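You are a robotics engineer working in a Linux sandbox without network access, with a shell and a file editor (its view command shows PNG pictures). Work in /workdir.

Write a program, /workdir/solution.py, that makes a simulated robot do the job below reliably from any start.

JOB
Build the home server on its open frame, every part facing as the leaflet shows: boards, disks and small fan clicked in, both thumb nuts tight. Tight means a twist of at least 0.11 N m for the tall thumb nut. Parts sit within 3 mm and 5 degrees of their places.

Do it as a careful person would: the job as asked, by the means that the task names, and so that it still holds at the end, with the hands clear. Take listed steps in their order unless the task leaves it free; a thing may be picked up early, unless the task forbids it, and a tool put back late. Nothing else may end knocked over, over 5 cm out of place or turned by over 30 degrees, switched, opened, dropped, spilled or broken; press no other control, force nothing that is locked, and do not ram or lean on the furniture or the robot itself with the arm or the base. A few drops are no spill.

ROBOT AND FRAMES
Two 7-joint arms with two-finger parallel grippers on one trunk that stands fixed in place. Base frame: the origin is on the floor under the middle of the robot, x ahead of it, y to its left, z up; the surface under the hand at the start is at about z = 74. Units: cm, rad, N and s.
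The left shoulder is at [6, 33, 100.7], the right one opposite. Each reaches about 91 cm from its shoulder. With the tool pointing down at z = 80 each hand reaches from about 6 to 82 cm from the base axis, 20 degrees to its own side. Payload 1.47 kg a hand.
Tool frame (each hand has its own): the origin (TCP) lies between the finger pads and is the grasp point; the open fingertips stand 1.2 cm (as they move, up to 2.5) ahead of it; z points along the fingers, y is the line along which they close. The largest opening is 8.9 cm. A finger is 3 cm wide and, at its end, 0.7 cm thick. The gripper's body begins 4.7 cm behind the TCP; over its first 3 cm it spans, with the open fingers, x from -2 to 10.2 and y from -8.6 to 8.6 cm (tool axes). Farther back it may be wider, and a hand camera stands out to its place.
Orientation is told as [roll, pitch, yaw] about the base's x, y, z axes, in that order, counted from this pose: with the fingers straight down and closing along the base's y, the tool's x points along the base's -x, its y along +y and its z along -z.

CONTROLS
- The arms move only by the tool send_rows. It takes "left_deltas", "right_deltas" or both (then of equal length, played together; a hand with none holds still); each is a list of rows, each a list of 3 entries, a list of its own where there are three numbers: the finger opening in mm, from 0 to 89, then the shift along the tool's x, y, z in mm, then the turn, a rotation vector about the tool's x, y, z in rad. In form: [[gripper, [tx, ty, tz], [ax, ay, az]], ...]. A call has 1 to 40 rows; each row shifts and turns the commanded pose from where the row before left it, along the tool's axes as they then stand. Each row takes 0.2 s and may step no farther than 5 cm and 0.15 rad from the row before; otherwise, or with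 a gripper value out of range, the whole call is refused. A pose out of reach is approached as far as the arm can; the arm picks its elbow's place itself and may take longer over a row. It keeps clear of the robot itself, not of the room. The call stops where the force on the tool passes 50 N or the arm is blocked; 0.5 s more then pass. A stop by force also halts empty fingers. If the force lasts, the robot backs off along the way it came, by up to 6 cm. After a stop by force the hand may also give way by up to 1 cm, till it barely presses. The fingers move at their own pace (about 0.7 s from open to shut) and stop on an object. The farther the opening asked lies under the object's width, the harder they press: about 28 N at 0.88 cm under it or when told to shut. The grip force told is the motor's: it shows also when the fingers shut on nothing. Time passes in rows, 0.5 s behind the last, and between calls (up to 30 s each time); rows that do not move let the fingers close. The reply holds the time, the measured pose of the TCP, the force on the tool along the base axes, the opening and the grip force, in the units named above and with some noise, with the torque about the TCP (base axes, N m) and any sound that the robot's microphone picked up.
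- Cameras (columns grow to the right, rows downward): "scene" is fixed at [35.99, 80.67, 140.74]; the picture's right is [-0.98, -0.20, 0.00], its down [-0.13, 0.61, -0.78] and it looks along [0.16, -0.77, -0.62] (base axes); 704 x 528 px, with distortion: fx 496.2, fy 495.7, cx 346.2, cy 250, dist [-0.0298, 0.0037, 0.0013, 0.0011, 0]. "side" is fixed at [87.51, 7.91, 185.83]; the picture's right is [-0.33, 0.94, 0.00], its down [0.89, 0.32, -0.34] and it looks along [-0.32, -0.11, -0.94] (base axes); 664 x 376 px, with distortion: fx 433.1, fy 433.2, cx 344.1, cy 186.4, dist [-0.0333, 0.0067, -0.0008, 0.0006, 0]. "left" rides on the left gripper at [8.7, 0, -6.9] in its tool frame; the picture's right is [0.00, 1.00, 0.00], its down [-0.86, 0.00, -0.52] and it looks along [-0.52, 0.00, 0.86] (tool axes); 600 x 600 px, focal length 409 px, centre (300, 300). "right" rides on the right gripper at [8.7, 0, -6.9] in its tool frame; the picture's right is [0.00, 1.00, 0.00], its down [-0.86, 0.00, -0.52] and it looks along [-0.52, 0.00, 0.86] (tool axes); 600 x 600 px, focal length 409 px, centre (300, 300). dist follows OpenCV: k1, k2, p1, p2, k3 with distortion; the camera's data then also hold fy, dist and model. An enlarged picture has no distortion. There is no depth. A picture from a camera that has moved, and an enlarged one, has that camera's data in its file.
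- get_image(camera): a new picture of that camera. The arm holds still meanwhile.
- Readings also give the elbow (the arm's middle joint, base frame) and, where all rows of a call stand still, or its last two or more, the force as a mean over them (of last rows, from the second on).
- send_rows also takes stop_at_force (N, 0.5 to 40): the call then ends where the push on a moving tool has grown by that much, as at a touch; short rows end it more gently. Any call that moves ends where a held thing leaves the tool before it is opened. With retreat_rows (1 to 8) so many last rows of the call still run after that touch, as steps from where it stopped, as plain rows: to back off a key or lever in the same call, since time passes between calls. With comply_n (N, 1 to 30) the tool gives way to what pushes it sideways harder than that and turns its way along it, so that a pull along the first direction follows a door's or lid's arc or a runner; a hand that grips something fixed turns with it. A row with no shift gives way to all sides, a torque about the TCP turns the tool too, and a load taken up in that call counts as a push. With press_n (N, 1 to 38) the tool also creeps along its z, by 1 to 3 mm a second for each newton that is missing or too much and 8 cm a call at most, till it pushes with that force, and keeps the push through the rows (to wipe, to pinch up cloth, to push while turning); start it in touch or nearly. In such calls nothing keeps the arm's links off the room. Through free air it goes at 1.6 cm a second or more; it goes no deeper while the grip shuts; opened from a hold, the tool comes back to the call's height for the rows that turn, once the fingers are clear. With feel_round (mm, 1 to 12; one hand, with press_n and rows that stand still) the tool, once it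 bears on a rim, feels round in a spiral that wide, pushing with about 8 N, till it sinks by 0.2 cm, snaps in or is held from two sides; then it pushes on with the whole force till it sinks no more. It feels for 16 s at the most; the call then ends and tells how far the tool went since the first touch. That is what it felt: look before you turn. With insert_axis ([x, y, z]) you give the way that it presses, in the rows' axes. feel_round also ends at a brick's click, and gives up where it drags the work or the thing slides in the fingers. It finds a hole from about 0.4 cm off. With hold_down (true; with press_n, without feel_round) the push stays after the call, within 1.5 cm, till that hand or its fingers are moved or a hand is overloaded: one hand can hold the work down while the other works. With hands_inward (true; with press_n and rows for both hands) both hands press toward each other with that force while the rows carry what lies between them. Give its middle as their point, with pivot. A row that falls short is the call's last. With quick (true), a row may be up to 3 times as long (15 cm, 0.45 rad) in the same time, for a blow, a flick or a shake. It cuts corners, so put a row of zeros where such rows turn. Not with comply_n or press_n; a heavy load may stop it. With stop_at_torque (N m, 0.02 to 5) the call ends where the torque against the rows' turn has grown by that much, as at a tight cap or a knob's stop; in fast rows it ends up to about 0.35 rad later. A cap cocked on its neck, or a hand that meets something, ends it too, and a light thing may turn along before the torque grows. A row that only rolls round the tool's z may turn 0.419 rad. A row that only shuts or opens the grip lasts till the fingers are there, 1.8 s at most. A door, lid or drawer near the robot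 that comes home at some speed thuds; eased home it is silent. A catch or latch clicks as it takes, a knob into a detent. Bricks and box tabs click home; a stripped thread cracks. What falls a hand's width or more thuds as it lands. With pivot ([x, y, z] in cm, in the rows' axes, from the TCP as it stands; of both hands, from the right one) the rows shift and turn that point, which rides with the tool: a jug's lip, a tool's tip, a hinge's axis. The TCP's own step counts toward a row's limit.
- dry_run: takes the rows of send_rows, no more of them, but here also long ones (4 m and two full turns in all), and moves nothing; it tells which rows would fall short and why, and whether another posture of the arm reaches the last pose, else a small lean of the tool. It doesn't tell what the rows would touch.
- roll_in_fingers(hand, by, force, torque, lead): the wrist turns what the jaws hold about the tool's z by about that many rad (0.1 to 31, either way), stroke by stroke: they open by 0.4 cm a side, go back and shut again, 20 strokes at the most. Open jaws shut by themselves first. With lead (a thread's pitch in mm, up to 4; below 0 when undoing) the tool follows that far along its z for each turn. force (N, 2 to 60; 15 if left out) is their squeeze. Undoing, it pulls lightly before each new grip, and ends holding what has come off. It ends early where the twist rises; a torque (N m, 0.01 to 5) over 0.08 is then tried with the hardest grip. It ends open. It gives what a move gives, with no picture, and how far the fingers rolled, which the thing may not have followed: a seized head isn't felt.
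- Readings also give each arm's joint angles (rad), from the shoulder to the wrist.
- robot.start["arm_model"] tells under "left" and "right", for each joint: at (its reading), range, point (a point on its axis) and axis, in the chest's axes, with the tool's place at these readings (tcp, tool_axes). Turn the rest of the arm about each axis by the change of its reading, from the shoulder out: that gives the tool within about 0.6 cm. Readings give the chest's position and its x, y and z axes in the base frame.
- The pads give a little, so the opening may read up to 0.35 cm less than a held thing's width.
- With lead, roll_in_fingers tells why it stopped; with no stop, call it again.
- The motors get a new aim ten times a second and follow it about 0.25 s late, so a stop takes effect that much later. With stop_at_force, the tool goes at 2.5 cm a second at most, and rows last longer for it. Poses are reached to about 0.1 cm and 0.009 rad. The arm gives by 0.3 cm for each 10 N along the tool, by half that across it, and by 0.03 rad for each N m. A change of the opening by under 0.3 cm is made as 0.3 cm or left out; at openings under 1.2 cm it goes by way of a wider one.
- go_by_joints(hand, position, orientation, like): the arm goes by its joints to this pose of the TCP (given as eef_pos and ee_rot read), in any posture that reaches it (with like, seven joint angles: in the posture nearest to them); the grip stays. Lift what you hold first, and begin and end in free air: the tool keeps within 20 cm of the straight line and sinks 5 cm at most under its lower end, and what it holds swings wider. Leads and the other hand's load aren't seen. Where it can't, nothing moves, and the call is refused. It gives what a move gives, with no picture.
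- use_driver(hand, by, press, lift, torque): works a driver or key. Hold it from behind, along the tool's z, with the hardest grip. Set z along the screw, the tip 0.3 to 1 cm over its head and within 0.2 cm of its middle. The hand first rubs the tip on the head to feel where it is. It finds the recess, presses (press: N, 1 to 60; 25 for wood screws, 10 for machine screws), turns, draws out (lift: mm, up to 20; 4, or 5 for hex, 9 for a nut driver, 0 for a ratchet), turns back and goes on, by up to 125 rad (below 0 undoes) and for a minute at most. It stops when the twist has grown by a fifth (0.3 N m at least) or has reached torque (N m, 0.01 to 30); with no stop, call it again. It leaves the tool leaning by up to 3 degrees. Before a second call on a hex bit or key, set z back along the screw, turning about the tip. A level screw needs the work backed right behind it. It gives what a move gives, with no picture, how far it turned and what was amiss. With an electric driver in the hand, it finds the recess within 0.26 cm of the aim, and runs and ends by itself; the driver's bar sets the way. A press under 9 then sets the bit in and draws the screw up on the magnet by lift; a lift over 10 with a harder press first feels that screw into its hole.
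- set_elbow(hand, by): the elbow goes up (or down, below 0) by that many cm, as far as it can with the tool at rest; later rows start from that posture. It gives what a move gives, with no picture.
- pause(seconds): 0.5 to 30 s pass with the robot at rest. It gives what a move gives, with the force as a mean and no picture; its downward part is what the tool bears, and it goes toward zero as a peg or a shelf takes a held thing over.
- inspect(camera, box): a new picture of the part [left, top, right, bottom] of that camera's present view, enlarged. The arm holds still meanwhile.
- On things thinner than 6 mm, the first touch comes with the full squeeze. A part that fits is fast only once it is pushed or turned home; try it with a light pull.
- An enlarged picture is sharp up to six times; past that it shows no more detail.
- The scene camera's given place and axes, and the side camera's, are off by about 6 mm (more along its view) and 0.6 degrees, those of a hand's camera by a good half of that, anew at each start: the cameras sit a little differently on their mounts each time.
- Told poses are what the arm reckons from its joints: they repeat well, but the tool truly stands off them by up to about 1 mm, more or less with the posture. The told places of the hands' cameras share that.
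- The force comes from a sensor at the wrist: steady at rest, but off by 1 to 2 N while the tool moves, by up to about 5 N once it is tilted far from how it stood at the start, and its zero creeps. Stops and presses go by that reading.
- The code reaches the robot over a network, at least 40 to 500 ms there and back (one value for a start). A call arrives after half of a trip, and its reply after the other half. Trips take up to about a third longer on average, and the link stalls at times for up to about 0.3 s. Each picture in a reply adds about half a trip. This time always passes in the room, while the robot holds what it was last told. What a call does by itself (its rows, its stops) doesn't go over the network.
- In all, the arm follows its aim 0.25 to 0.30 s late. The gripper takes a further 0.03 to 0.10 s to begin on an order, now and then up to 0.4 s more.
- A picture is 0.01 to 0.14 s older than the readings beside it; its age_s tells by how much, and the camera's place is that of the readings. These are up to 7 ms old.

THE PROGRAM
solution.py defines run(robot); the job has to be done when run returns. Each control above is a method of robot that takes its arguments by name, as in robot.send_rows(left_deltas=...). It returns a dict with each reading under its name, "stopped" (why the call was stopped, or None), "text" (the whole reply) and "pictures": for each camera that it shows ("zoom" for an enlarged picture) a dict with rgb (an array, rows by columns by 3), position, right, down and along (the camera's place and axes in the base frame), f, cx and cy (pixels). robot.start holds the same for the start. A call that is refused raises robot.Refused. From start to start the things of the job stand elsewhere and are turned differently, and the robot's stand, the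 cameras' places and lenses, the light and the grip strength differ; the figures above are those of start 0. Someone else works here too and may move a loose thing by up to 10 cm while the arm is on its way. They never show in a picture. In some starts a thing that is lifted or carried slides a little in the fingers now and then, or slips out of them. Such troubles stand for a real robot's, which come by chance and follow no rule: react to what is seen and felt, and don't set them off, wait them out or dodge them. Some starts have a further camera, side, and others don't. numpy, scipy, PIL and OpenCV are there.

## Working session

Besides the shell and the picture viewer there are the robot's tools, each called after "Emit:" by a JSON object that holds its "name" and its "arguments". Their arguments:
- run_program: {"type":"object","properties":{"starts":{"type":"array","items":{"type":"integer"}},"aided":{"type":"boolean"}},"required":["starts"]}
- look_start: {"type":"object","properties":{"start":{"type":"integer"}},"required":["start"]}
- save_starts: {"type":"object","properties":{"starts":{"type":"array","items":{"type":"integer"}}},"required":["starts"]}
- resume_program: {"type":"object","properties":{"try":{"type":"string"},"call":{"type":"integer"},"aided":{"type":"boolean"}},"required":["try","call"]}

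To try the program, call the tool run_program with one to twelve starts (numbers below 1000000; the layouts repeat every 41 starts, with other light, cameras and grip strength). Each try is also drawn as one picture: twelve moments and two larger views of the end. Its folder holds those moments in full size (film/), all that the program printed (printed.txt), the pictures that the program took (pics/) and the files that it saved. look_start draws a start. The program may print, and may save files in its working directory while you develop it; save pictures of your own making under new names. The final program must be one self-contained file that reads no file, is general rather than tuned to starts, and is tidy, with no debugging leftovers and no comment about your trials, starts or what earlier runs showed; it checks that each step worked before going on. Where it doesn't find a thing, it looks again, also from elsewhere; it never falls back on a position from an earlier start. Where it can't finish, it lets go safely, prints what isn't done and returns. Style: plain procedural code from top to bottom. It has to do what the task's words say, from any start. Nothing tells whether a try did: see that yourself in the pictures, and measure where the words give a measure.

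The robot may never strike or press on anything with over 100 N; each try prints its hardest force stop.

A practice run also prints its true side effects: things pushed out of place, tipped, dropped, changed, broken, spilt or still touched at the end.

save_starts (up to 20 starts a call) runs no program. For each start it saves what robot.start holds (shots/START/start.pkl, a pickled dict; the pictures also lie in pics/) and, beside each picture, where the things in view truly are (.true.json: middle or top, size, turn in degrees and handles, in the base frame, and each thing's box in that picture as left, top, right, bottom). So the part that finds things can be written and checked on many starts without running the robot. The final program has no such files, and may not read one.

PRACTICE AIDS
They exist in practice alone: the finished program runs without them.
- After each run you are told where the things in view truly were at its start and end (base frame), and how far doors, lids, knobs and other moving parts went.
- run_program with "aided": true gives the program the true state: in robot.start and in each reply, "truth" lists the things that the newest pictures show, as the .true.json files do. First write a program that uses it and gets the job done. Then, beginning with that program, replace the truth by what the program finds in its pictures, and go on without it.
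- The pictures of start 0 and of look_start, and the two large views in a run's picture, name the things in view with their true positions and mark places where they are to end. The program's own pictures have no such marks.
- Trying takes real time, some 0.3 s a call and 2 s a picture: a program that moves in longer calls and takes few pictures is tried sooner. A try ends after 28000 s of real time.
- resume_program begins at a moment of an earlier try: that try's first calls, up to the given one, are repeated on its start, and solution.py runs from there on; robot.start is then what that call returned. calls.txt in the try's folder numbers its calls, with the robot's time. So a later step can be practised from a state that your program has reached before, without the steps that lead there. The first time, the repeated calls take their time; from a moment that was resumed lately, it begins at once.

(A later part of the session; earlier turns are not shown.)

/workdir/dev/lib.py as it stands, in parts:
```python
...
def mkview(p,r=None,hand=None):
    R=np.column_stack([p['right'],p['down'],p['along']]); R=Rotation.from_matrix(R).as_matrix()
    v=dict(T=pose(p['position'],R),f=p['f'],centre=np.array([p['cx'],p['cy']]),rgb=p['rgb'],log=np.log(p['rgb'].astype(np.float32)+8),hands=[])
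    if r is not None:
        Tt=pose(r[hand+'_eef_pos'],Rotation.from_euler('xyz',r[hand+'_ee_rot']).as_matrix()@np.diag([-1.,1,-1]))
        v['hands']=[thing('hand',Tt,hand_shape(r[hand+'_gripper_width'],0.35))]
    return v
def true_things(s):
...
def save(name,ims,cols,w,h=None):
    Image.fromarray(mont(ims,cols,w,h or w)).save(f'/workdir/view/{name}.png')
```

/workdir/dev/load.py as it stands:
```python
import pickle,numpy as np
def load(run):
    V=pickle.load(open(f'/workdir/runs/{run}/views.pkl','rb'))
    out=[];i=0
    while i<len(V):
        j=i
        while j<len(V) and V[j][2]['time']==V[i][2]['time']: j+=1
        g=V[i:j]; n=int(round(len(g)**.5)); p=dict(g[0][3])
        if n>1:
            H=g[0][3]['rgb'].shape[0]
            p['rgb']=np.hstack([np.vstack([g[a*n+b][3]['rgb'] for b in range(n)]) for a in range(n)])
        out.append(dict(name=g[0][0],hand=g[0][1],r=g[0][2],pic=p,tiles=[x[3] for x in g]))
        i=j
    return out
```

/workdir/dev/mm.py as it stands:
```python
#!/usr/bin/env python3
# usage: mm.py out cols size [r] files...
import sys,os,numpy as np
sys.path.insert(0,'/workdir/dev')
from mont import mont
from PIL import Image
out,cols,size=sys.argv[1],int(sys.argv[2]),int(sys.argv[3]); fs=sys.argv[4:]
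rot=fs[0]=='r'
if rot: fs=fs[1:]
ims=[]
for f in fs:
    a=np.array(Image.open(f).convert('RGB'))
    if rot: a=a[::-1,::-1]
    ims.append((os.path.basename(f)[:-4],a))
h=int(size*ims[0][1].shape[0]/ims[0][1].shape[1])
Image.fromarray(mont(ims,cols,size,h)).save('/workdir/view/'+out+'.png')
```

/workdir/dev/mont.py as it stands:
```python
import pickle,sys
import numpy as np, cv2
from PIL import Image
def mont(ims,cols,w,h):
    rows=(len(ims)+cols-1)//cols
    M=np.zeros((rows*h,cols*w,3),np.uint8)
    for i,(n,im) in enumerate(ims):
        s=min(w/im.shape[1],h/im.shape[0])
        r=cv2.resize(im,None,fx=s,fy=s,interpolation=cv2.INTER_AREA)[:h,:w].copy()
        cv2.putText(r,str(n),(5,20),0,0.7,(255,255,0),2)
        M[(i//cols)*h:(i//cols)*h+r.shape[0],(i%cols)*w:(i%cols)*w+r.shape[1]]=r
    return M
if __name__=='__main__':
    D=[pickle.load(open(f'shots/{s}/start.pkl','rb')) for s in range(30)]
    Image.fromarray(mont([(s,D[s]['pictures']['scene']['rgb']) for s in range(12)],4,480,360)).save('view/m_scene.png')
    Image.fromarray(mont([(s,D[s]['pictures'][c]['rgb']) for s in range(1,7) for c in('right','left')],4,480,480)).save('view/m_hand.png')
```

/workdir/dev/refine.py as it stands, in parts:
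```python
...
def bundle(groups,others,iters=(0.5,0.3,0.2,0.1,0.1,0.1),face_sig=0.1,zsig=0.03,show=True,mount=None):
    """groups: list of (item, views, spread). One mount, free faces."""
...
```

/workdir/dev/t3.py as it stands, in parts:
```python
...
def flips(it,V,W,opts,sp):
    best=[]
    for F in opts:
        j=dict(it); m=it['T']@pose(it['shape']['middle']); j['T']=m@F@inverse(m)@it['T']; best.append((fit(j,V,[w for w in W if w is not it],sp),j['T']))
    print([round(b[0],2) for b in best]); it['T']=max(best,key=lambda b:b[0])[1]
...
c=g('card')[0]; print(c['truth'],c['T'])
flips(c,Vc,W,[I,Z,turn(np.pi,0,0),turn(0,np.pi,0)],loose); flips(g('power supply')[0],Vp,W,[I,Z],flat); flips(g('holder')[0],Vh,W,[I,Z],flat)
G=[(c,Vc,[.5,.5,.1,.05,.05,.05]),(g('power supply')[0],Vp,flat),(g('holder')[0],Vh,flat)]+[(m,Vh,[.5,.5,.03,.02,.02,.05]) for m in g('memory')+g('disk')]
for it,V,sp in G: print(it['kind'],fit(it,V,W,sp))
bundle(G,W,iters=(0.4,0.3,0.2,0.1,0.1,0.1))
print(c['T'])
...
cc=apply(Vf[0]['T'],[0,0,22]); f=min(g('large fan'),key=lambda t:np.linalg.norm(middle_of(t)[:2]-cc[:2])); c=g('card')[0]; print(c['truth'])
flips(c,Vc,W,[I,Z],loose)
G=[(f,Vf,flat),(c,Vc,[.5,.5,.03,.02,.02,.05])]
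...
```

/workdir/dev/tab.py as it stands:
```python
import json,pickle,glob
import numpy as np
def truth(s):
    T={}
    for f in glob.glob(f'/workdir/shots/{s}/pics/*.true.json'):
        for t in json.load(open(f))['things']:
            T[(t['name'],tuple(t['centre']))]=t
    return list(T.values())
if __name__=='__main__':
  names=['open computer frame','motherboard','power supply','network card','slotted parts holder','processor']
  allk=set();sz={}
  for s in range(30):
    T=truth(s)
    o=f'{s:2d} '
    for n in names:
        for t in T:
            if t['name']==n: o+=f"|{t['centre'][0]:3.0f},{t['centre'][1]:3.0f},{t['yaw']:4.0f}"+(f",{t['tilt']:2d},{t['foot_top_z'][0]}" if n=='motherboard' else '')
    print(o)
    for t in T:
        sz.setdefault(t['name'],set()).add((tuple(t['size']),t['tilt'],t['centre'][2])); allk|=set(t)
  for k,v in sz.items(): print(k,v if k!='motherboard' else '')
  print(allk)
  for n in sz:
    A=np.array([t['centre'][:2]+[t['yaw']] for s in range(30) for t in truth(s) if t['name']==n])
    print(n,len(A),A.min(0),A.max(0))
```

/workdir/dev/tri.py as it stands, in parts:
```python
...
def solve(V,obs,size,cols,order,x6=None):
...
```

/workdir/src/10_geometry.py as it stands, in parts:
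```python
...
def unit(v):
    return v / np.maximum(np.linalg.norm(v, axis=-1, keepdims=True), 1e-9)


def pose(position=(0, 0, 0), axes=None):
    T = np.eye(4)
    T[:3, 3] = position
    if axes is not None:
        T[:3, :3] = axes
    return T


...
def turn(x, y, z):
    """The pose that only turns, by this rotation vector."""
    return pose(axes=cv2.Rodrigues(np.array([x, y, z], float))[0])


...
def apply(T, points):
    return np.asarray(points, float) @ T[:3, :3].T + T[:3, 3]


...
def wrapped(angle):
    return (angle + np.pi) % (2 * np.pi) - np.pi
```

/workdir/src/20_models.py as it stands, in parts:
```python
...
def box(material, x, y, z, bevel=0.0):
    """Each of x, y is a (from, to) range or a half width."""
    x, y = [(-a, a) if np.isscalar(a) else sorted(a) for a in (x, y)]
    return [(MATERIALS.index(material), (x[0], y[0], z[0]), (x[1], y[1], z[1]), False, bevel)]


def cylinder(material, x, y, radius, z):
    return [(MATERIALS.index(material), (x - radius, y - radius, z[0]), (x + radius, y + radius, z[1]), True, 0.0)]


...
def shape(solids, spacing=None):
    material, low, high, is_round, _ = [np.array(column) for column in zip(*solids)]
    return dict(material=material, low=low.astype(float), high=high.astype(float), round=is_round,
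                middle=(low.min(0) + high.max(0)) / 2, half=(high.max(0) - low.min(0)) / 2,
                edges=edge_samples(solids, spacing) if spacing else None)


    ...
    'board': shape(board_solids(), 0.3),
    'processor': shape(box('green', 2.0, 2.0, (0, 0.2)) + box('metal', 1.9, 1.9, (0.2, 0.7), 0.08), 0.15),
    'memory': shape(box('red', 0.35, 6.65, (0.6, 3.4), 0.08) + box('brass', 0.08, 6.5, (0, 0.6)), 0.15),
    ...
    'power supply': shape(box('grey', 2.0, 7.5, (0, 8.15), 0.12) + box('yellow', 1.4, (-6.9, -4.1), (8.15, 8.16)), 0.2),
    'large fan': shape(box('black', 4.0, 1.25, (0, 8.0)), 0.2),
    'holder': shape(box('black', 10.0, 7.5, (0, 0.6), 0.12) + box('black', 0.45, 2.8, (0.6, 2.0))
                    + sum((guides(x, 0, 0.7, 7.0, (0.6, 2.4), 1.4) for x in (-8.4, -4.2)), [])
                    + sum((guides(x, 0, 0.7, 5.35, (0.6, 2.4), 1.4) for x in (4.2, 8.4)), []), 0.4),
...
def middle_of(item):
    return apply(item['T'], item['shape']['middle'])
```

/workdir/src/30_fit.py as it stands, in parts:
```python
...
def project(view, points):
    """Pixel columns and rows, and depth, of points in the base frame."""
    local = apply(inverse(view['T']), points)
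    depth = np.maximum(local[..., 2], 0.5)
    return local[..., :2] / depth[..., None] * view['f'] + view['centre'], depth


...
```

View /workdir/view/a.png

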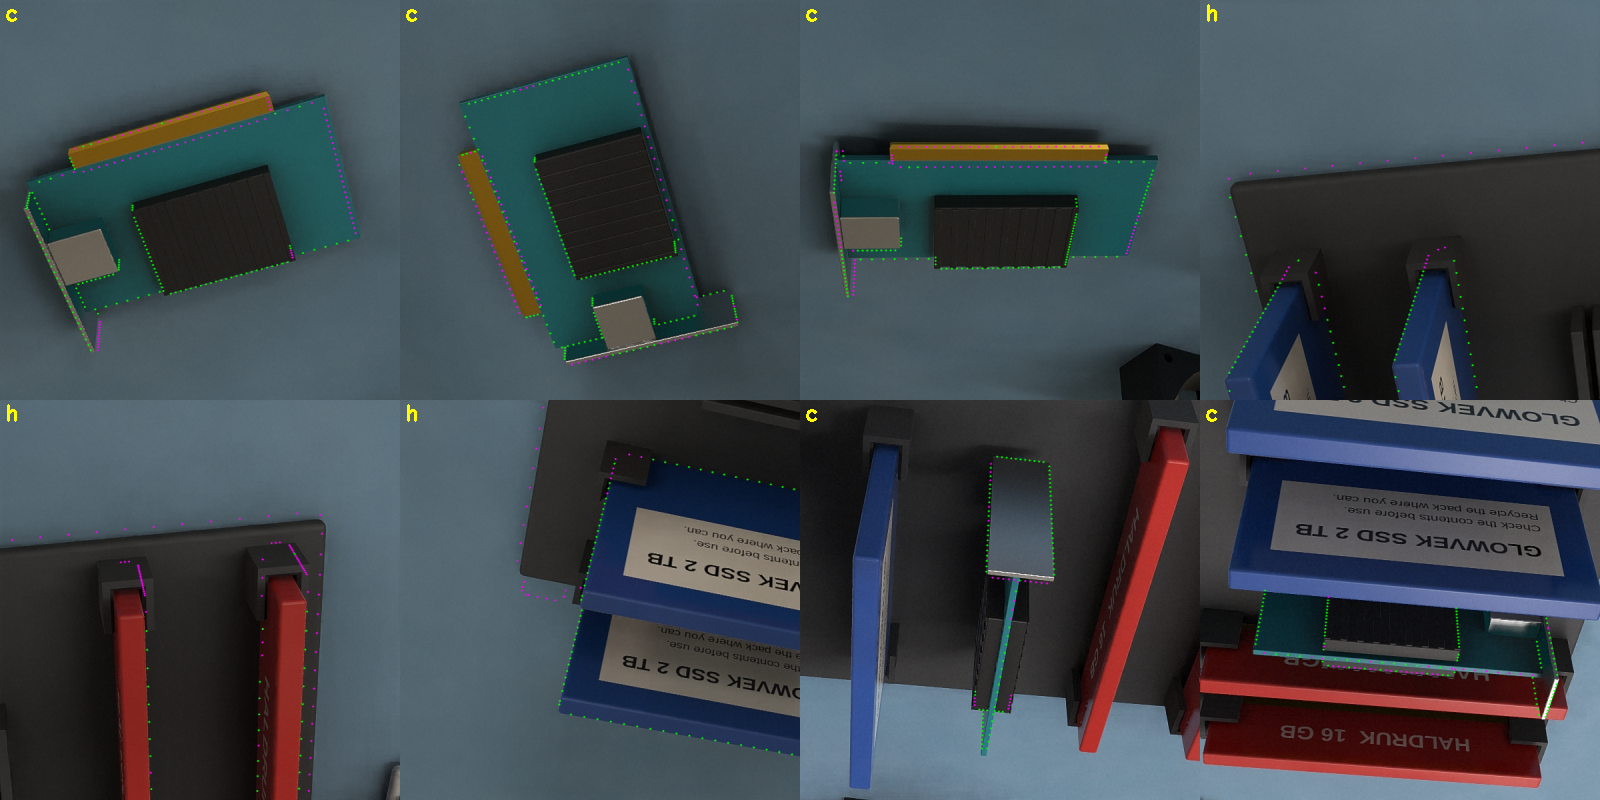

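```bash
cd /workdir/dev && python3 - <<'E'
s=open('t3.py').read()
s=s.replace("for it,V,sp in G: print(it['kind'],fit(it,V,W,sp))\nbundle(G,W,iters=(0.4,0.3,0.2,0.1,0.1,0.1))","bundle(G,W,iters=(1.2,1,.8,.8,.6,.5,.4,.3),face_sig=1e-4,show=False)\nbundle(G,W,iters=(0.4,0.4,0.3,0.3,0.2,0.1,0.1),face_sig=0.06)")
s=s.replace("flips(c,Vc,W,[I,Z,turn(np.pi,0,0),turn(0,np.pi,0)],loose); flips(g('power supply')[0],Vp,W,[I,Z],flat); flips(g('holder')[0],Vh,W,[I,Z],flat)","")
s=s.replace("flips(c,Vc,W,[I,Z],loose)","")
open('t3.py','w').write(s)
p='../src/20_models.py'; s=open(p).read()
a=s.index("    'card':"); b=s.index("    'disk':")
s=s[:a]+'''    'card': shape(box('teal', 4.5, 0.08, (0.6, 5.55)) + box('brass', 3.0, 0.15, (0, 0.6))
                  + box('black', (-1.8, 2.4), 0.6, (2.2, 5.35)) + box('metal', (-4.5, -2.8), 0.7, (2.4, 4.0))
                  + box('metal', (-4.6, -4.5), 0.9, (1.0, 6.6)), 0.15),
'''+s[b:]
open(p,'w').write(s)
E
python3 t3.py
```

```text
{'name': 'network card', 'centre': [72.0, -54.5, 74.7], 'size': [9.2, 1.8, 6.6], 'yaw': 107.0, 'tilt': 90, 'foot_top_z': [73.6, 75.8]} [[ -0.292  -0.      0.956  68.83 ]
 [  0.956  -0.      0.292 -55.417]
 [  0.      1.      0.     74.7  ]
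 [  0.      0.      0.      1.   ]]
mount [ 0.106 -0.404 -0.364  0.002  0.001  0.001] +- [0.058 0.046 0.022 0.001 0.002 0.003]
card moved [ 0.066  0.063 -0.004 -0.038 -0.027 -0.007]
power supply moved [ 0.029  0.083 -0.023  0.     0.002 -0.002]
holder moved [ 0.094  0.024 -0.023  0.    -0.001 -0.012]
memory moved [ 0.106  0.068  0.02   0.027 -0.002 -0.012]
memory moved [ 0.092  0.085  0.015  0.029 -0.001 -0.012]
disk moved [ 0.058  0.029  0.01   0.002 -0.    -0.012]
disk moved [-0.046  0.043  0.003 -0.001 -0.002 -0.012]
mount [-0.031  0.036 -0.008  0.001  0.001 -0.001] +- [0.039 0.035 0.043 0.001 0.001 0.002]
card moved [-0.013 -0.004  0.019 -0.001  0.01   0.002]
power supply moved [-0.002  0.003  0.002  0.001 -0.001  0.002]
holder moved [-0.003  0.003 -0.005 -0.    -0.001  0.002]
memory moved [-0.009  0.01   0.001 -0.001  0.002  0.001]
memory moved [-0.005  0.006  0.005 -0.003  0.     0.001]
disk moved [ 0.01   0.003  0.006 -0.     0.     0.002]
disk moved [ 0.011  0.003 -0.001 -0.     0.001  0.002]
card 0 teal -4.51 4.50 | -0.10 0.06 | 0.60 5.58
card 1 brass -3.00 3.01 | -0.07 0.11 | 0.02 0.58
card 2 black -1.81 2.40 | - 0.61 | 2.20 5.36
card 3 metal - -2.84 | - 0.76 | 2.40 3.98
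card 4 metal -4.52 -4.53 | - 0.85 | 0.99 6.58
disk 0 blue -0.35 0.35 | -5.00 5.00 | 0.00 7.02
holder 0 black -10.00 9.99 | -7.50 7.50 | 0.05 0.57
holder 3 black -7.99 - | - -5.53 | - -
holder 4 black - - | - -6.72 | - -
holder 5 black - -8.80 | - - | - -
holder 6 black -8.00 - | 5.53 - | - -
holder 7 black - - | - 7.03 | - -
holder 9 black -3.79 - | - - | - -
holder 11 black -4.89 -4.61 | - - | - -
holder 12 black -3.79 - | - - | - -
holder 13 black - - | - 7.03 | - -
holder 14 black - 3.82 | - -3.92 | - -
holder 17 black - 3.83 | 3.91 - | - -
holder 18 black 4.59 - | - - | - -
holder 20 black - 8.03 | - - | - -
holder 23 black - 8.03 | - - | - -
holder 24 black 8.78 - | - - | - -
memory 0 red -0.33 0.36 | -6.64 6.64 | 0.61 3.39
memory 1 brass - 0.05 | - - | 0.03 -
power supply 0 grey -2.02 2.03 | -7.55 7.47 | -0.01 8.16
power supply 1 yellow -1.40 1.39 | -6.85 -4.07 | 8.16 8.16
[[ -0.287  -0.017   0.958  68.878]
 [  0.957   0.039   0.288 -55.343]
 [ -0.042   0.999   0.005  74.695]
 [  0.      0.      0.      1.   ]]
[-8.432 -0.002  0.652]
[-4.228 -0.007  0.65 ]
[ 4.205 -0.019  0.643]
[ 8.421 -0.015  0.628]
{'name': 'network card', 'centre': [41.4, -33.7, 77.9], 'size': [9.2, 1.8, 6.6], 'yaw': -7.0, 'tilt': 1, 'foot_top_z': [74.6, 81.2]}
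mount [-0.156 -0.357 -0.484  0.002  0.003  0.002] +- [0.101 0.096 0.05  0.003 0.003 0.004]
large fan moved [ 0.021  0.018 -0.008 -0.     0.    -0.001]
card moved [-0.028  0.011  0.007  0.017 -0.007 -0.001]
mount [-0.048  0.068 -0.092  0.002  0.002 -0.002] +- [0.083 0.086 0.12  0.003 0.003 0.004]
large fan moved [ 0.     0.003  0.006 -0.     0.001  0.003]
card moved [ 0.005  0.001 -0.007  0.004  0.007  0.006]
card 0 teal -4.50 4.49 | -0.11 0.10 | - 5.45
card 2 black -1.79 2.39 | -0.64 0.63 | 2.24 5.43
card 3 metal - -2.82 | - 0.74 | 2.39 -
card 4 metal -4.53 -4.53 | -0.87 0.92 | - 6.61
large fan 0 black -4.01 4.01 | -1.25 1.25 | 0.01 8.02
[[  0.993   0.117   0.     41.426]
 [ -0.117   0.993  -0.021 -33.624]
 [ -0.003   0.021   1.     74.601]
 [  0.      0.      0.      1.   ]] [[-0.005 -1.     0.021  0.021]
 [ 1.    -0.005  0.003  0.029]
 [-0.003  0.021  1.     0.601]
 [ 0.     0.     0.     1.   ]]
```

View /workdir/view/a.png

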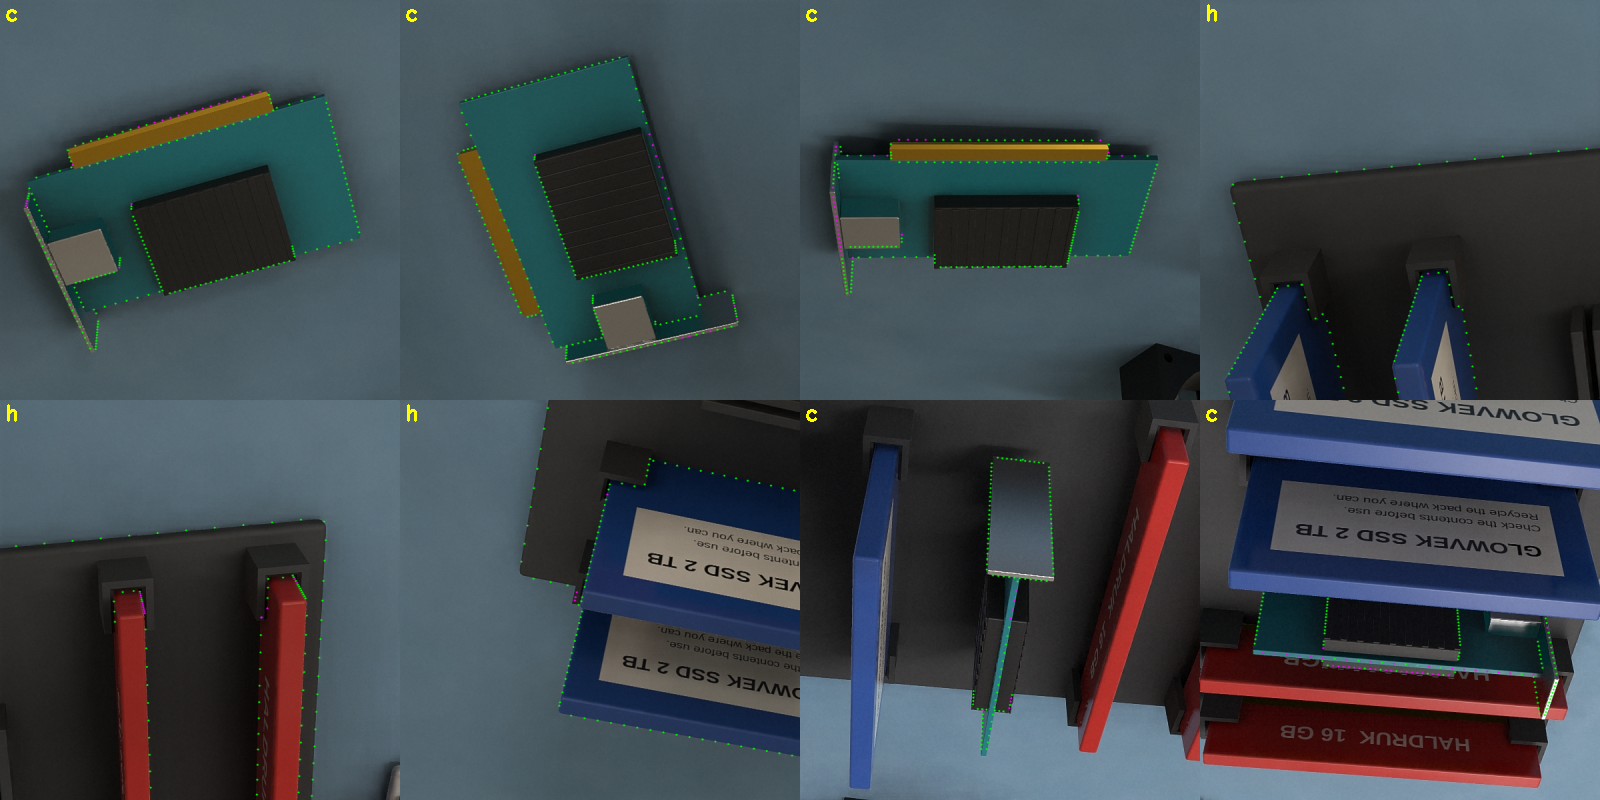

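```bash
cd /workdir && python3 - <<'E'
p='src/20_models.py'; s=open(p).read()
a=s.index("    'processor':"); b=s.index("    'large fan':")
s=s[:a]+'''    'processor': shape(box('green', 2.0, 2.0, (0, 0.2)) + box('metal', 1.93, 1.93, (0.2, 0.7), 0.08), 0.15),
    'memory': shape(box('red', 0.35, 6.65, (0.6, 3.4), 0.08) + box('brass', 0.08, 6.5, (0, 0.6)), 0.15),
    'cooler': shape(box('copper', 2.75, 2.55, (0.8, 3.2)) + box('metal', 0.8, 5.1, (0.6, 0.78))
                    + box('unknown', 1.8, 1.8, (0, 0.6)) + box('black', (2.55, 2.8), 1.5, (3.2, 3.55))
                    + box('black', (-2.8, -2.55), 1.5, (3.2, 3.55)), 0.15),
    'nut': shape(cylinder('metal', 0, 0, 0.74, (0, 0.2)) + cylinder('metal', 0, 0, 0.45, (0.2, 2.8))
                 + cylinder('metal', 0, 0, 0.82, (2.8, 4.2)), 0.1),
    'small fan': shape(box('black', 2.5, 2.5, (0, 1.4)), 0.15),
    'card': shape(box('teal', 4.5, 0.08, (0.6, 5.6)) + box('brass', 3.0, 0.1, (0, 0.6))
                  + box('black', (-1.8, 2.4), 0.62, (2.2, 5.4)) + box('metal', (-4.5, -2.8), 0.75, (2.4, 4.0))
                  + box('metal', (-4.6, -4.5), 0.9, (1.0, 6.6)), 0.15),
    'disk': shape(box('blue', 0.35, 5.0, (0, 7.0), 0.1), 0.2),
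    'power supply': shape(box('grey', 2.0, 7.5, (0, 8.15), 0.1) + box('yellow', 1.4, (-6.85, -4.05), (8.15, 8.16)), 0.2),
'''+s[b:]
s=s.replace("(0.6, 2.4), 1.4)","(0.6, 2.4), 1.45)")
open(p,'w').write(s)
E
cat > src/40_kinematics.py <<'E'


# ---------------------------------------------------------------- the arms' kinematics

TOOL_DOWN = np.diag([-1.0, 1.0, -1.0])
EASY_POSTURE = np.array([0.0, 0.0, 0.0, 1.9, 0.0, 1.2, 0.0])
JOINT_MARGIN = 0.16


def arm_model(reading, hand):
    told = reading['arm_model'][hand]
    chest = pose(reading['chest position'], np.array(reading['chest axes']).T)
    axes = unit(np.array(told['axis']) @ chest[:3, :3].T)
    tool = pose(told['tcp'], Rotation.from_matrix(np.array(told['tool_axes']).T).as_matrix())
    return dict(at=np.array(told['at']), limits=np.array(told['range']).T + [[JOINT_MARGIN], [-JOINT_MARGIN]],
                points=apply(chest, told['point']), axes=axes, tool=chest @ tool,
                skews=np.array([np.cross(np.eye(3), axis) for axis in axes]))


def forward(model, joints):
    """Tool poses, and points on and directions of the joints' axes, for rows of joint angles."""
    T = np.tile(np.eye(4), (len(joints), 1, 1))
    link, points, axes = T.copy(), [], []
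    for angle, point, axis, skew in zip((joints - model['at']).T, model['points'], model['axes'], model['skews']):
        points.append(T[:, :3, :3] @ point + T[:, :3, 3])
        axes.append(T[:, :3, :3] @ axis)
        angle = angle[:, None, None]
        link[:, :3, :3] = np.eye(3) + np.sin(angle) * skew + (1 - np.cos(angle)) * (skew @ skew)
        link[:, :3, 3] = point - link[:, :3, :3] @ point
        T = T @ link
    return T @ model['tool'], np.stack(points, 1), np.stack(axes, 1)


def postures(model, goals, start=None):
    """Elbow-up joint angles for tool poses, and whether they reach them."""
    goals = np.asarray(goals)
    low, high = model['limits']
    if start is None:
        wrist = goals[:, :3, 3] - 18 * goals[:, :3, 2] - model['points'][0]
        joints = np.tile(EASY_POSTURE, (len(goals), 1))
        joints[:, 0] = np.arctan2(wrist[:, 1], wrist[:, 0]) * model['axes'][0, 2]
    else:
        joints = np.broadcast_to(start, (len(goals), 7)).copy()
    for count in range(24):
        T, points, axes = forward(model, joints)
        twist = Rotation.from_matrix(goals[:, :3, :3] @ T[:, :3, :3].transpose(0, 2, 1)).as_rotvec()
        if count == 0 and start is None:
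            joints[:, 6] = wrapped(np.sum(twist * axes[:, 6], 1))
            continue
        error = np.hstack([goals[:, :3, 3] - T[:, :3, 3], 25 * twist])
        jacobian = np.concatenate([np.cross(axes, T[:, None, :3, 3] - points), 25 * axes], 2)
        free = count < 8 and start is None
        if not free:
            pull = np.einsum('nji,ni->nj', jacobian, error)
            jacobian *= ~((joints <= low) & (pull < 0) | (joints >= high) & (pull > 0))[..., None]
        ease = -joints * [0, 0, 0.4, 0, 0.2, 0, 0] * (count < 16)
        square = jacobian.transpose(0, 2, 1) @ jacobian + (1.0 + 0.5 * np.sum(error ** 2, 1))[:, None, None] * np.eye(6)
        rest = error - np.einsum('nji,nj->ni', jacobian, ease)
        joints += ease + (jacobian @ np.linalg.solve(square, rest[..., None]))[..., 0]
        joints = np.c_[np.clip(joints, low, high)[:, :6], wrapped(joints[:, 6])] if free else np.clip(joints, low, high)
    return joints, np.linalg.norm(error, axis=1) < 0.1
E
cat > dev/t4.py <<'E'
from lib import *
s=pickle.load(open('/workdir/shots/1/start.pkl','rb'))
for h in ('left','right'):
    m=arm_model(s,h)
    print(forward(m,np.array([s[h+'_joint angles']]))[0][0,:3,3],s[h+'_eef_pos'])
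    sg=1 if h=='left' else -1
    for lean in (0,0.26,0.52,0.79,1.05,1.3):
        d=np.arange(30,100,1.0)
        G=[pose([6+x,sg*33,80],(turn(0,-lean,0)@turn(0,0,np.pi))[:3,:3]@TOOL_DOWN) for x in d]
        t=time.time(); q,ok=postures(m,G)
        print(h,lean,d[ok].min(),d[ok].max(),ok.sum(),q[ok][-1],q[ok][-3],round(time.time()-t,3))
    G=[pose([55,0,80],turn(0,0,y)[:3,:3]@TOOL_DOWN) for y in np.arange(-3.1,3.1,0.1)]
    q,ok=postures(m,G); print(ok.astype(int)); print(q[(np.abs(q[:,6])>2.6)])
E
cd dev; python3 t4.py
```

```text
[ 44.223  35.568 101.334] [44.23, 35.6, 101.33]
left 0 30.0 72.0 43 [-0.     1.217  0.     0.612  0.     1.313  0.   ] [-0.     1.035  0.     0.943  0.     1.164  0.   ] 0.033
left 0.26 30.0 78.0 48 [-0.     1.232 -0.     0.664  0.     0.986  0.   ] [-0.     1.067 -0.     0.966 -0.     0.849  0.   ] 0.031
left 0.52 37.0 83.0 47 [-0.     1.285 -0.     0.689 -0.     0.648  0.   ] [-0.     1.129 -0.     0.977 -0.     0.515  0.   ] 0.032
left 0.79 39.0 87.0 49 [-0.     1.449 -0.     0.546 -0.     0.356  0.   ] [-0.     1.252 -0.     0.918 -0.     0.181  0.   ] 0.031
left 1.05 40.0 88.0 49 [-0.     1.523 -0.     0.593 -0.    -0.025  0.   ] [ 0.     1.348 -0.     0.929  0.    -0.186  0.   ] 0.031
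left 1.3 53.0 87.0 35 [ 0.     1.687 -0.     0.479  0.001 -0.325 -0.   ] [ 0.     1.474 -0.     0.891  0.    -0.524 -0.   ] 0.029
[1 1 1 1 1 1 1 1 1 1 1 1 1 1 1 1 1 1 1 1 1 1 1 1 1 1 1 1 1 1 1 1 1 1 1 1 1 1 1 1 1 1 1 1 1 1 1 1 1 1 1 1 1 1 1 1 1 1 1 1 1 1]
[[ 0.593  0.6    0.     1.705  0.     0.836  2.634]
 [ 0.593  0.6    0.     1.705  0.     0.836  2.734]
 [ 0.593  0.601  0.     1.705  0.     0.836  2.834]
 [ 0.663  0.602 -0.083  1.705  0.063  0.837  2.894]
 [ 0.837  0.622 -0.288  1.701  0.222  0.851  2.894]
 [ 1.001  0.664 -0.489  1.692  0.384  0.882  2.894]
 [ 0.324  0.626  0.317  1.7   -0.245  0.854 -2.894]
 [ 0.497  0.604  0.113  1.705 -0.086  0.838 -2.894]
 [ 0.593  0.601  0.     1.705  0.     0.836 -2.849]
 [ 0.593  0.601  0.     1.705  0.     0.836 -2.749]
 [ 0.593  0.601  0.     1.705  0.     0.836 -2.649]]
[ 45.955  -5.473 101.375] [45.96, -5.46, 101.39]
right 0 30.0 72.0 43 [-0.     1.22   0.     0.606  0.     1.315 -0.   ] [-0.     1.037  0.     0.94   0.     1.164 -0.   ] 0.03
right 0.26 30.0 78.0 48 [-0.     1.234  0.     0.66   0.     0.988 -0.   ] [-0.     1.069  0.     0.964  0.     0.849 -0.   ] 0.029
right 0.52 37.0 83.0 47 [-0.     1.287  0.     0.684  0.     0.65  -0.001] [-0.     1.131  0.     0.975  0.     0.516 -0.001] 0.029
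right 0.79 39.0 87.0 49 [-0.     1.454  0.     0.538  0.     0.359 -0.001] [-0.     1.253  0.     0.916  0.     0.182 -0.001] 0.029
right 1.05 40.0 88.0 49 [-0.     1.526  0.001  0.588  0.    -0.023 -0.001] [-0.     1.349  0.001  0.928 -0.    -0.185 -0.001] 0.026
right 1.3 53.0 87.0 35 [-0.     1.693  0.     0.469 -0.002 -0.32   0.001] [-0.     1.475  0.     0.89  -0.001 -0.523  0.   ] 0.026
[1 1 1 1 1 1 1 1 1 1 1 1 1 1 1 1 1 1 1 1 1 1 1 1 1 1 1 1 1 1 1 1 1 1 1 1 1 1 1 1 1 1 1 1 1 1 1 1 1 1 1 1 1 1 1 1 1 1 1 1 1 1]
[[ 0.593  0.6    0.     1.706  0.     0.835 -2.649]
 [ 0.593  0.6    0.     1.706  0.     0.835 -2.749]
 [ 0.593  0.6    0.     1.706  0.     0.835 -2.849]
 [ 0.496  0.603  0.114  1.705 -0.087  0.838 -2.894]
 [ 0.323  0.626  0.318  1.701 -0.246  0.854 -2.894]
 [ 1.     0.663 -0.488  1.693  0.383  0.881  2.894]
 [ 0.836  0.621 -0.287  1.702  0.221  0.85   2.894]
 [ 0.662  0.602 -0.082  1.706  0.062  0.836  2.894]
 [ 0.593  0.6    0.     1.706  0.     0.835  2.834]
 [ 0.593  0.6    0.     1.706  0.     0.835  2.734]
 [ 0.593  0.6    0.     1.706  0.     0.835  2.634]]
```

```bash
cd /workdir && cat > dev/t5.py <<'E'
from lib import *
print('start | psu: d, angle of long axis to the radius | card: d, angle of its length to the radius, tilt | fans d,angle(thickness to radius) | frame')
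for s in range(30):
    W=true_things(s); o=f'{s:2d} '
    for k,ax in (('power supply',1),('card',0),('large fan',1)):
      for it in W:
        if it['kind']!=k: continue
        m=middle_of(it); best=min([np.array([6,33]),np.array([6,-33])],key=lambda c:np.linalg.norm(m[:2]-c))
        r=m[:2]-best; d=np.linalg.norm(r); a=np.degrees(np.arccos(abs(it['T'][:2,ax]@r/d)))
        o+=f"| {k[:3]} {'L' if best[1]>0 else 'R'}{d:3.0f} {a:3.0f}"+('*' if d>70 else ' ')
    f=[t for t in W if t['kind']=='frame'][0]
    o+=f"| frame {f['T'][0,3]:.0f},{f['T'][1,3]:.0f},{f['truth']['yaw']:.0f} "
    for n,p in (('cpu',(-5.8,0)),('stud',(-5.8,4.3)),('mem',(1,-1)),('card',(-6.5,-8.8)),('psu',(13.8,-2.5)),('f1',(-10,9.3)),('f2',(0,9.3))):
        q=apply(f['T'],[*p,0])[:2]; o+=f" {n} {np.linalg.norm(q-[6,33]):.0f}/{np.linalg.norm(q-[6,-33]):.0f}"
    print(o)
E
cd dev; python3 t5.py
```

```text
start | psu: d, angle of long axis to the radius | card: d, angle of its length to the radius, tilt | fans d,angle(thickness to radius) | frame
 0 | pow R 73  38*| car R 54  55 | lar R 54   0 | lar R 50   6 | frame 60,-4,-96  cpu 63/65 stud 67/68 mem 65/60 card 55/59 psu 71/53 f1 70/75 f2 74/69
 1 | pow R 65  23 | car R 65  37 | lar R 55   2 | lar R 68  33 | frame 58,9,-92  cpu 55/71 stud 60/74 mem 57/66 card 47/66 psu 62/57 f1 63/81 f2 66/74
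 2 | pow R 71   1*| car R 69  55 | lar R 65   0 | lar R 75   3*| frame 66,-5,-90  cpu 69/69 stud 72/73 mem 71/65 card 61/62 psu 78/60 f1 75/79 f2 79/75
 3 | pow L 71  38*| car R 46  13 | lar R 48  12 | lar R 63  34 | frame 51,10,-95  cpu 49/67 stud 53/69 mem 51/61 card 41/62 psu 56/51 f1 57/76 f2 60/69
 4 | pow R 83  88*| car L 51  51 | lar R 59  42 | lar R 73  11*| frame 69,14,-97  cpu 65/83 stud 70/86 mem 65/78 card 57/78 psu 68/68 f1 75/93 f2 75/86
 5 | pow R 71  52*| car R 51  78 | lar R 45   9 | lar R 62  34 | frame 51,4,-90  cpu 50/62 stud 54/65 mem 53/57 card 42/56 psu 60/48 f1 57/72 f2 61/66
 6 | pow R 57  32 | car R 33   2 | lar R 50   6 | lar R 73   9*| frame 59,11,-89  cpu 55/73 stud 59/76 mem 57/67 card 47/67 psu 62/59 f1 63/82 f2 66/76
 7 | pow R 70  85 | car R 51  42 | lar R 48  11 | lar R 66  22 | frame 52,5,-90  cpu 51/63 stud 55/66 mem 53/58 card 43/58 psu 60/49 f1 58/73 f2 62/67
 8 | pow L 42  63 | car R 46  56 | lar R 61  38 | lar R 70   5*| frame 60,18,96  cpu 59/71 stud 55/67 mem 57/75 card 67/78 psu 55/85 f1 53/61 f2 48/67
 9 | pow R 63  11 | car R 66  38 | lar R 55   0 | lar R 76   7*| frame 62,5,-90  cpu 60/71 stud 64/74 mem 62/66 card 51/65 psu 67/58 f1 67/81 f2 71/75
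10 | pow R 86  83*| car R 73  16*| lar R 63  25 | lar R 85  11*| frame 70,7,-85  cpu 66/78 stud 70/82 mem 68/74 card 58/71 psu 74/68 f1 74/88 f2 77/84
11 | pow R 75  15*| car L 42  15 | lar R 49  43 | lar R 58  26 | frame 53,12,-93  cpu 50/70 stud 54/72 mem 51/64 card 41/65 psu 56/54 f1 58/79 f2 60/72
12 | pow R 76  76*| car R 41  65 | lar R 56  10 | lar R 64   8 | frame 48,5,-2  cpu 46/53 stud 44/56 mem 52/57 card 51/46 psu 64/66 f1 37/58 f2 47/63
13 | pow R 69  19 | car R 43  13 | lar R 63  28 | lar R 71  20*| frame 70,2,-86  cpu 69/76 stud 73/79 mem 71/72 card 61/68 psu 77/66 f1 76/86 f2 80/82
14 | pow R 72  27*| car R 63  81 | lar R 61   6 | lar R 71  18*| frame 68,10,-98  cpu 65/79 stud 70/82 mem 66/74 card 57/74 psu 68/65 f1 74/89 f2 76/82
15 | pow R 80  49*| car R 64  26 | lar R 53   7 | lar R 66  17 | frame 56,11,-85  cpu 52/70 stud 56/73 mem 55/65 card 44/64 psu 61/57 f1 60/80 f2 63/74
16 | pow R 67  14 | car R 79  54*| lar R 59   2 | lar R 66  13 | frame 67,-1,-100  cpu 68/73 stud 72/76 mem 69/67 card 60/67 psu 73/59 f1 76/82 f2 79/76
17 | pow R 58   3 | car R 41   7 | lar R 54  18 | lar R 73  14*| frame 58,-4,-85  cpu 60/62 stud 63/66 mem 63/58 card 53/55 psu 72/53 f1 66/73 f2 71/68
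18 | pow R 88   2*| car R 67  19 | lar R 64  26 | lar R 77  25*| frame 62,3,-95  cpu 61/71 stud 66/74 mem 63/65 card 53/65 psu 68/57 f1 69/80 f2 72/74
19 | pow R 61  17 | car L 48   5 | lar R 72   3*| lar R 75  39*| frame 62,10,-90  cpu 58/74 stud 62/77 mem 60/69 card 50/68 psu 65/61 f1 66/84 f2 69/78
20 | pow R 61  23 | car R 35   6 | lar R 53   7 | lar R 66  23 | frame 61,-1,94  cpu 68/61 stud 65/57 mem 65/65 card 75/69 psu 60/73 f1 64/51 f2 57/56
21 | pow R 60   3 | car R 37  66 | lar R 46  31 | lar R 57  28 | frame 54,7,-94  cpu 53/67 stud 57/70 mem 55/61 card 44/62 psu 60/52 f1 61/76 f2 64/70
22 | pow L 81  73*| car R 65  47 | lar R 55  11 | lar R 70   4 | frame 52,16,177  cpu 55/71 stud 56/68 mem 48/68 card 54/78 psu 36/62 f1 62/68 f2 53/61
23 | pow R 82  23*| car R 67  80 | lar R 71  38*| lar R 62  20 | frame 62,6,-90  cpu 60/72 stud 64/75 mem 62/67 card 52/66 psu 68/59 f1 68/82 f2 71/76
24 | pow R 74  86*| car R 21  84 | lar R 46  24 | lar R 57  28 | frame 52,-2,-89  cpu 54/59 stud 58/62 mem 57/54 card 47/52 psu 65/47 f1 60/69 f2 65/63
25 | pow R 66  45 | car R 35  37 | lar R 50  10 | lar R 56  27 | frame 51,-2,-92  cpu 54/58 stud 57/61 mem 57/53 card 46/52 psu 64/45 f1 60/67 f2 65/62
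26 | pow R 80  87*| car R 51  13 | lar R 57  12 | lar R 71  20*| frame 60,7,-86  cpu 58/71 stud 62/75 mem 60/66 card 49/65 psu 66/59 f1 65/81 f2 68/76
27 | pow R 72  23*| car R 68  76 | lar R 59  12 | lar R 56  38 | frame 58,7,-84  cpu 55/69 stud 59/73 mem 58/64 card 47/63 psu 65/57 f1 62/79 f2 66/74
28 | pow R 61  36 | car R 38  27 | lar R 54   3 | lar R 61   2 | frame 57,10,98  cpu 60/64 stud 56/60 mem 57/68 card 67/72 psu 53/77 f1 55/54 f2 49/59
29 | pow R 70  11*| car R 68  20 | lar R 57  33 | lar R 54   8 | frame 62,5,-90  cpu 60/71 stud 64/74 mem 62/66 card 51/65 psu 67/58 f1 67/81 f2 71/75
```

```bash
cd /workdir && python3 dev/mm.py a 2 800 shots/0/pics/000_side.png shots/10/pics/000_side.png shots/22/pics/000_side.png shots/12/pics/000_side.png; ls shots/0/pics; cat dev/tri.py | head -30
```

```text
000_left.json
000_left.png
000_left.true.json
000_right.json
000_right.png
000_right.true.json
000_scene.json
000_scene.png
000_scene.true.json
000_side.json
000_side.png
000_side.true.json
import sys; sys.path.insert(0,'/workdir/dev')
from load import *
from scipy.optimize import least_squares
from scipy.spatial.transform import Rotation as Rot
np.set_printoptions(precision=2,suppress=True,linewidth=200)
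def solve(V,obs,size,cols,order,x6=None):
    names=list(obs); O=[]
    for k,n in enumerate(names):
        for (u,v) in obs[n]:
            i=order[int(v//size)*cols+int(u//size)]; p=V[i]['pic']; H=p['rgb'].shape[0]
            O.append((k,i,H-(u%size+.5)*H/size,H-(v%size+.5)*H/size))
    def res(x):
        e=x[:6] if x6 is None else x6
        X=x[6:].reshape(-1,3); r=[]
        for k,i,u,v in O:
            p=V[i]['pic']; R=np.column_stack([p['right'],p['down'],p['along']])
            c=p['position']+R@e[:3]; R=R@Rot.from_rotvec(e[3:]).as_matrix()
            q=R.T@(X[k]-c); r+=[p['f']*q[0]/q[2]+p['cx']-u,p['f']*q[1]/q[2]+p['cy']-v]
        return np.r_[r,x[:3]/.3,x[3:6]/.006]
    p=V[O[0][1]]['pic']; x0=np.r_[np.zeros(6),np.tile(p['position']+30*p['along'],len(names))]
    s=least_squares(res,x0,loss='soft_l1'); print('rms',np.sqrt(np.mean(s.fun**2)),s.x[:3],s.x[3:6]*1000)
    return dict(zip(names,s.x[6:].reshape(-1,3))),s.x[:6]
def show(P,o,xdir,z):
    xdir=xdir.copy(); xdir[2]=0; xdir/=np.linalg.norm(xdir); R=np.column_stack([xdir,np.cross([0,0,1],xdir),[0,0,1]])
    print('origin',o,'yaw',np.degrees(np.arctan2(xdir[1],xdir[0])))
    print('; '.join(f'{n} {R.T@(p-[o[0],o[1],z])}' for n,p in P.items()))
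if __name__=='__main__':
  V=load('009_start1')
  obs=dict(H1=[(121,801),(1144,235),(751,1187),(1763,1757)],H2=[(805,804),(1073,797),(194,1185),(1702,1191)],H3=[(290,240),(1709,324),(687,1752),(1092,1635)],H4=[(568,240),(1736,597),(343,1750),(1127,1347)],
  FL=[(88,833),(1122,215),(774,1167),(1796,1789)],FR=[(839,836),(1040,828),(172,1165),(1725,1171)],BR=[(768,221),(1791,836),(92,1778),(1124,1171)],BL=[(1723,221),(844,1783),(1043,1785)],
```

View /workdir/view/a.png

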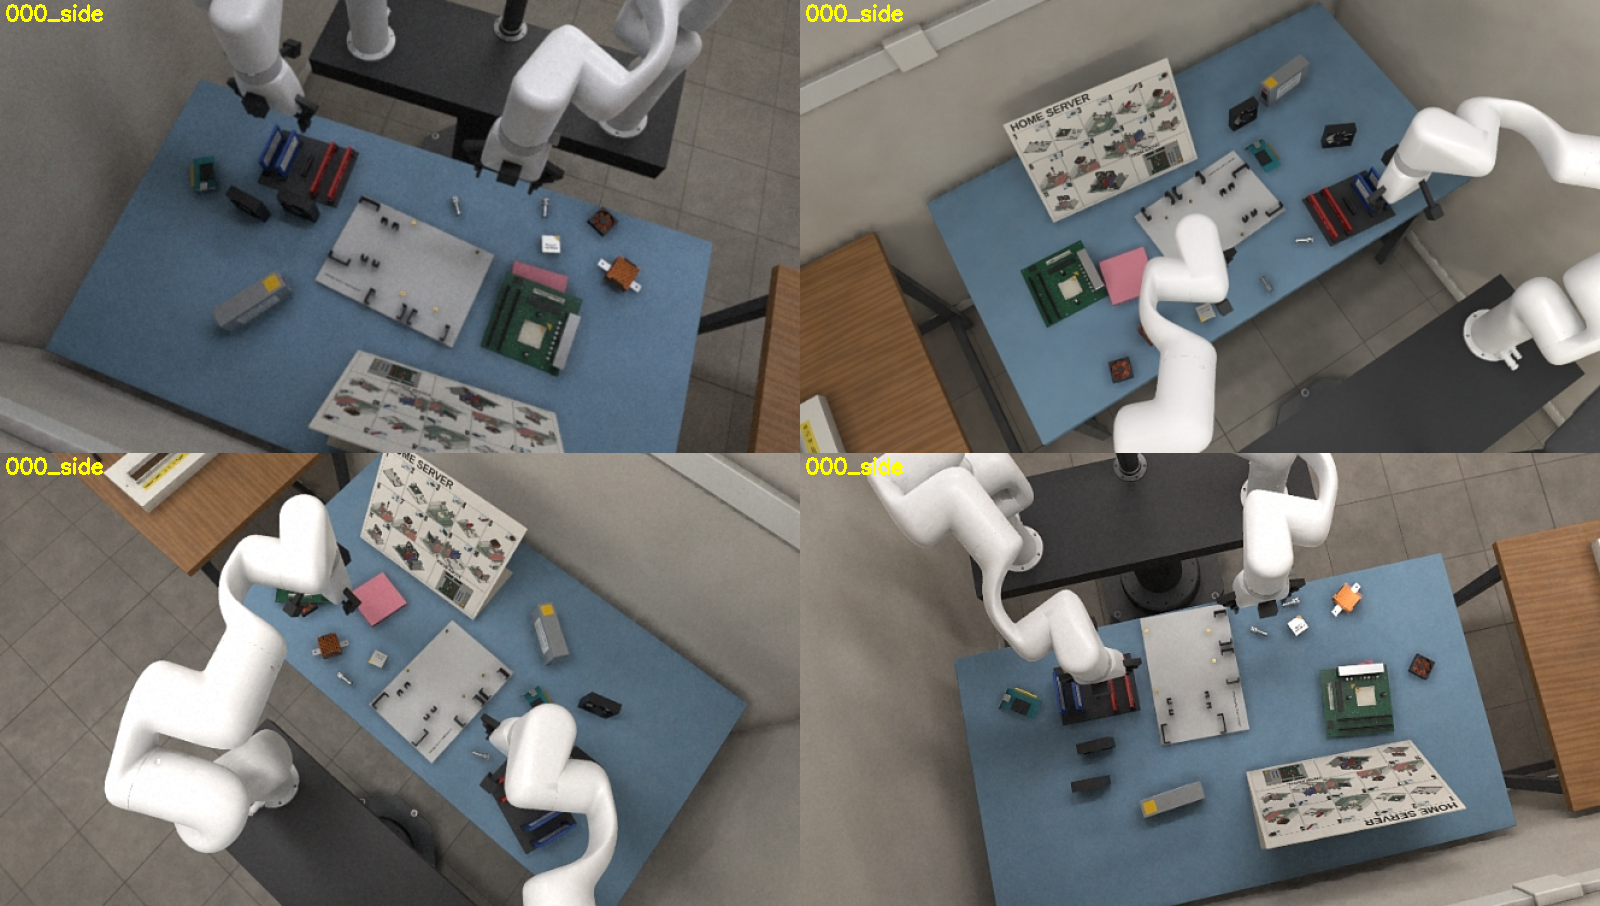

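```bash
cd /workdir/dev && cat > t6.py <<'E'
from lib import *
print([(s,t['foot_top_z'],t['tilt']) for s in range(30) for t in truth(s) if t['name']=='processor' and (t['foot_top_z'][0]!=75 or t['tilt'])])
def undist(p):
    K=np.array([[p['f'],0,p['cx']-.5],[0,p.get('fy',p['f']),p['cy']-.5],[0,0,1]]); K2=K.copy(); K2[1,1]=p['f']
    q=dict(p); q['rgb']=cv2.undistort(p['rgb'],K,np.array(p.get('dist',[0]*5),float),None,K2); return q
ims=[]
for s in (2,10,16,13,1,22):
    S=pickle.load(open(f'/workdir/shots/{s}/start.pkl','rb'))
    if s==2: print({k:(v if k!='rgb' else 0) for k,v in S['pictures']['side'].items()})
    v=mkview(undist(S['pictures']['side']))
    X,Y=np.meshgrid(np.arange(130,10,-.3),np.arange(90,-80,-.3),indexing='ij')
    px,_=project(v,np.dstack([X,Y,X*0+74])); im=cv2.remap(v['rgb'],(px-.5).astype(np.float32),None,cv2.INTER_LINEAR)
    for x in range(20,130,20): im[int((130-x)/.3),::3]=(255,255,0)
    for y in range(-60,90,20): im[::3,int((90-y)/.3)]=(255,255,0) if y else (255,0,0)
    ims.append((s,im))
save('a',ims,3,567,400)
E
python3 t6.py
```

```text
[]
{'position': array([ 75.41,  18.61, 194.72]), 'right': array([-0.713,  0.702,  0.   ]), 'down': array([ 0.686,  0.696, -0.213]), 'along': array([-0.149, -0.152, -0.977]), 'f': 374.0, 'cx': 344.1, 'cy': 186.4, 'fy': 374.0, 'dist': array([-0.033,  0.007, -0.001,  0.001,  0.   ]), 'model': 'radial', 'age_s': 0.096, 'rgb': 0}
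```

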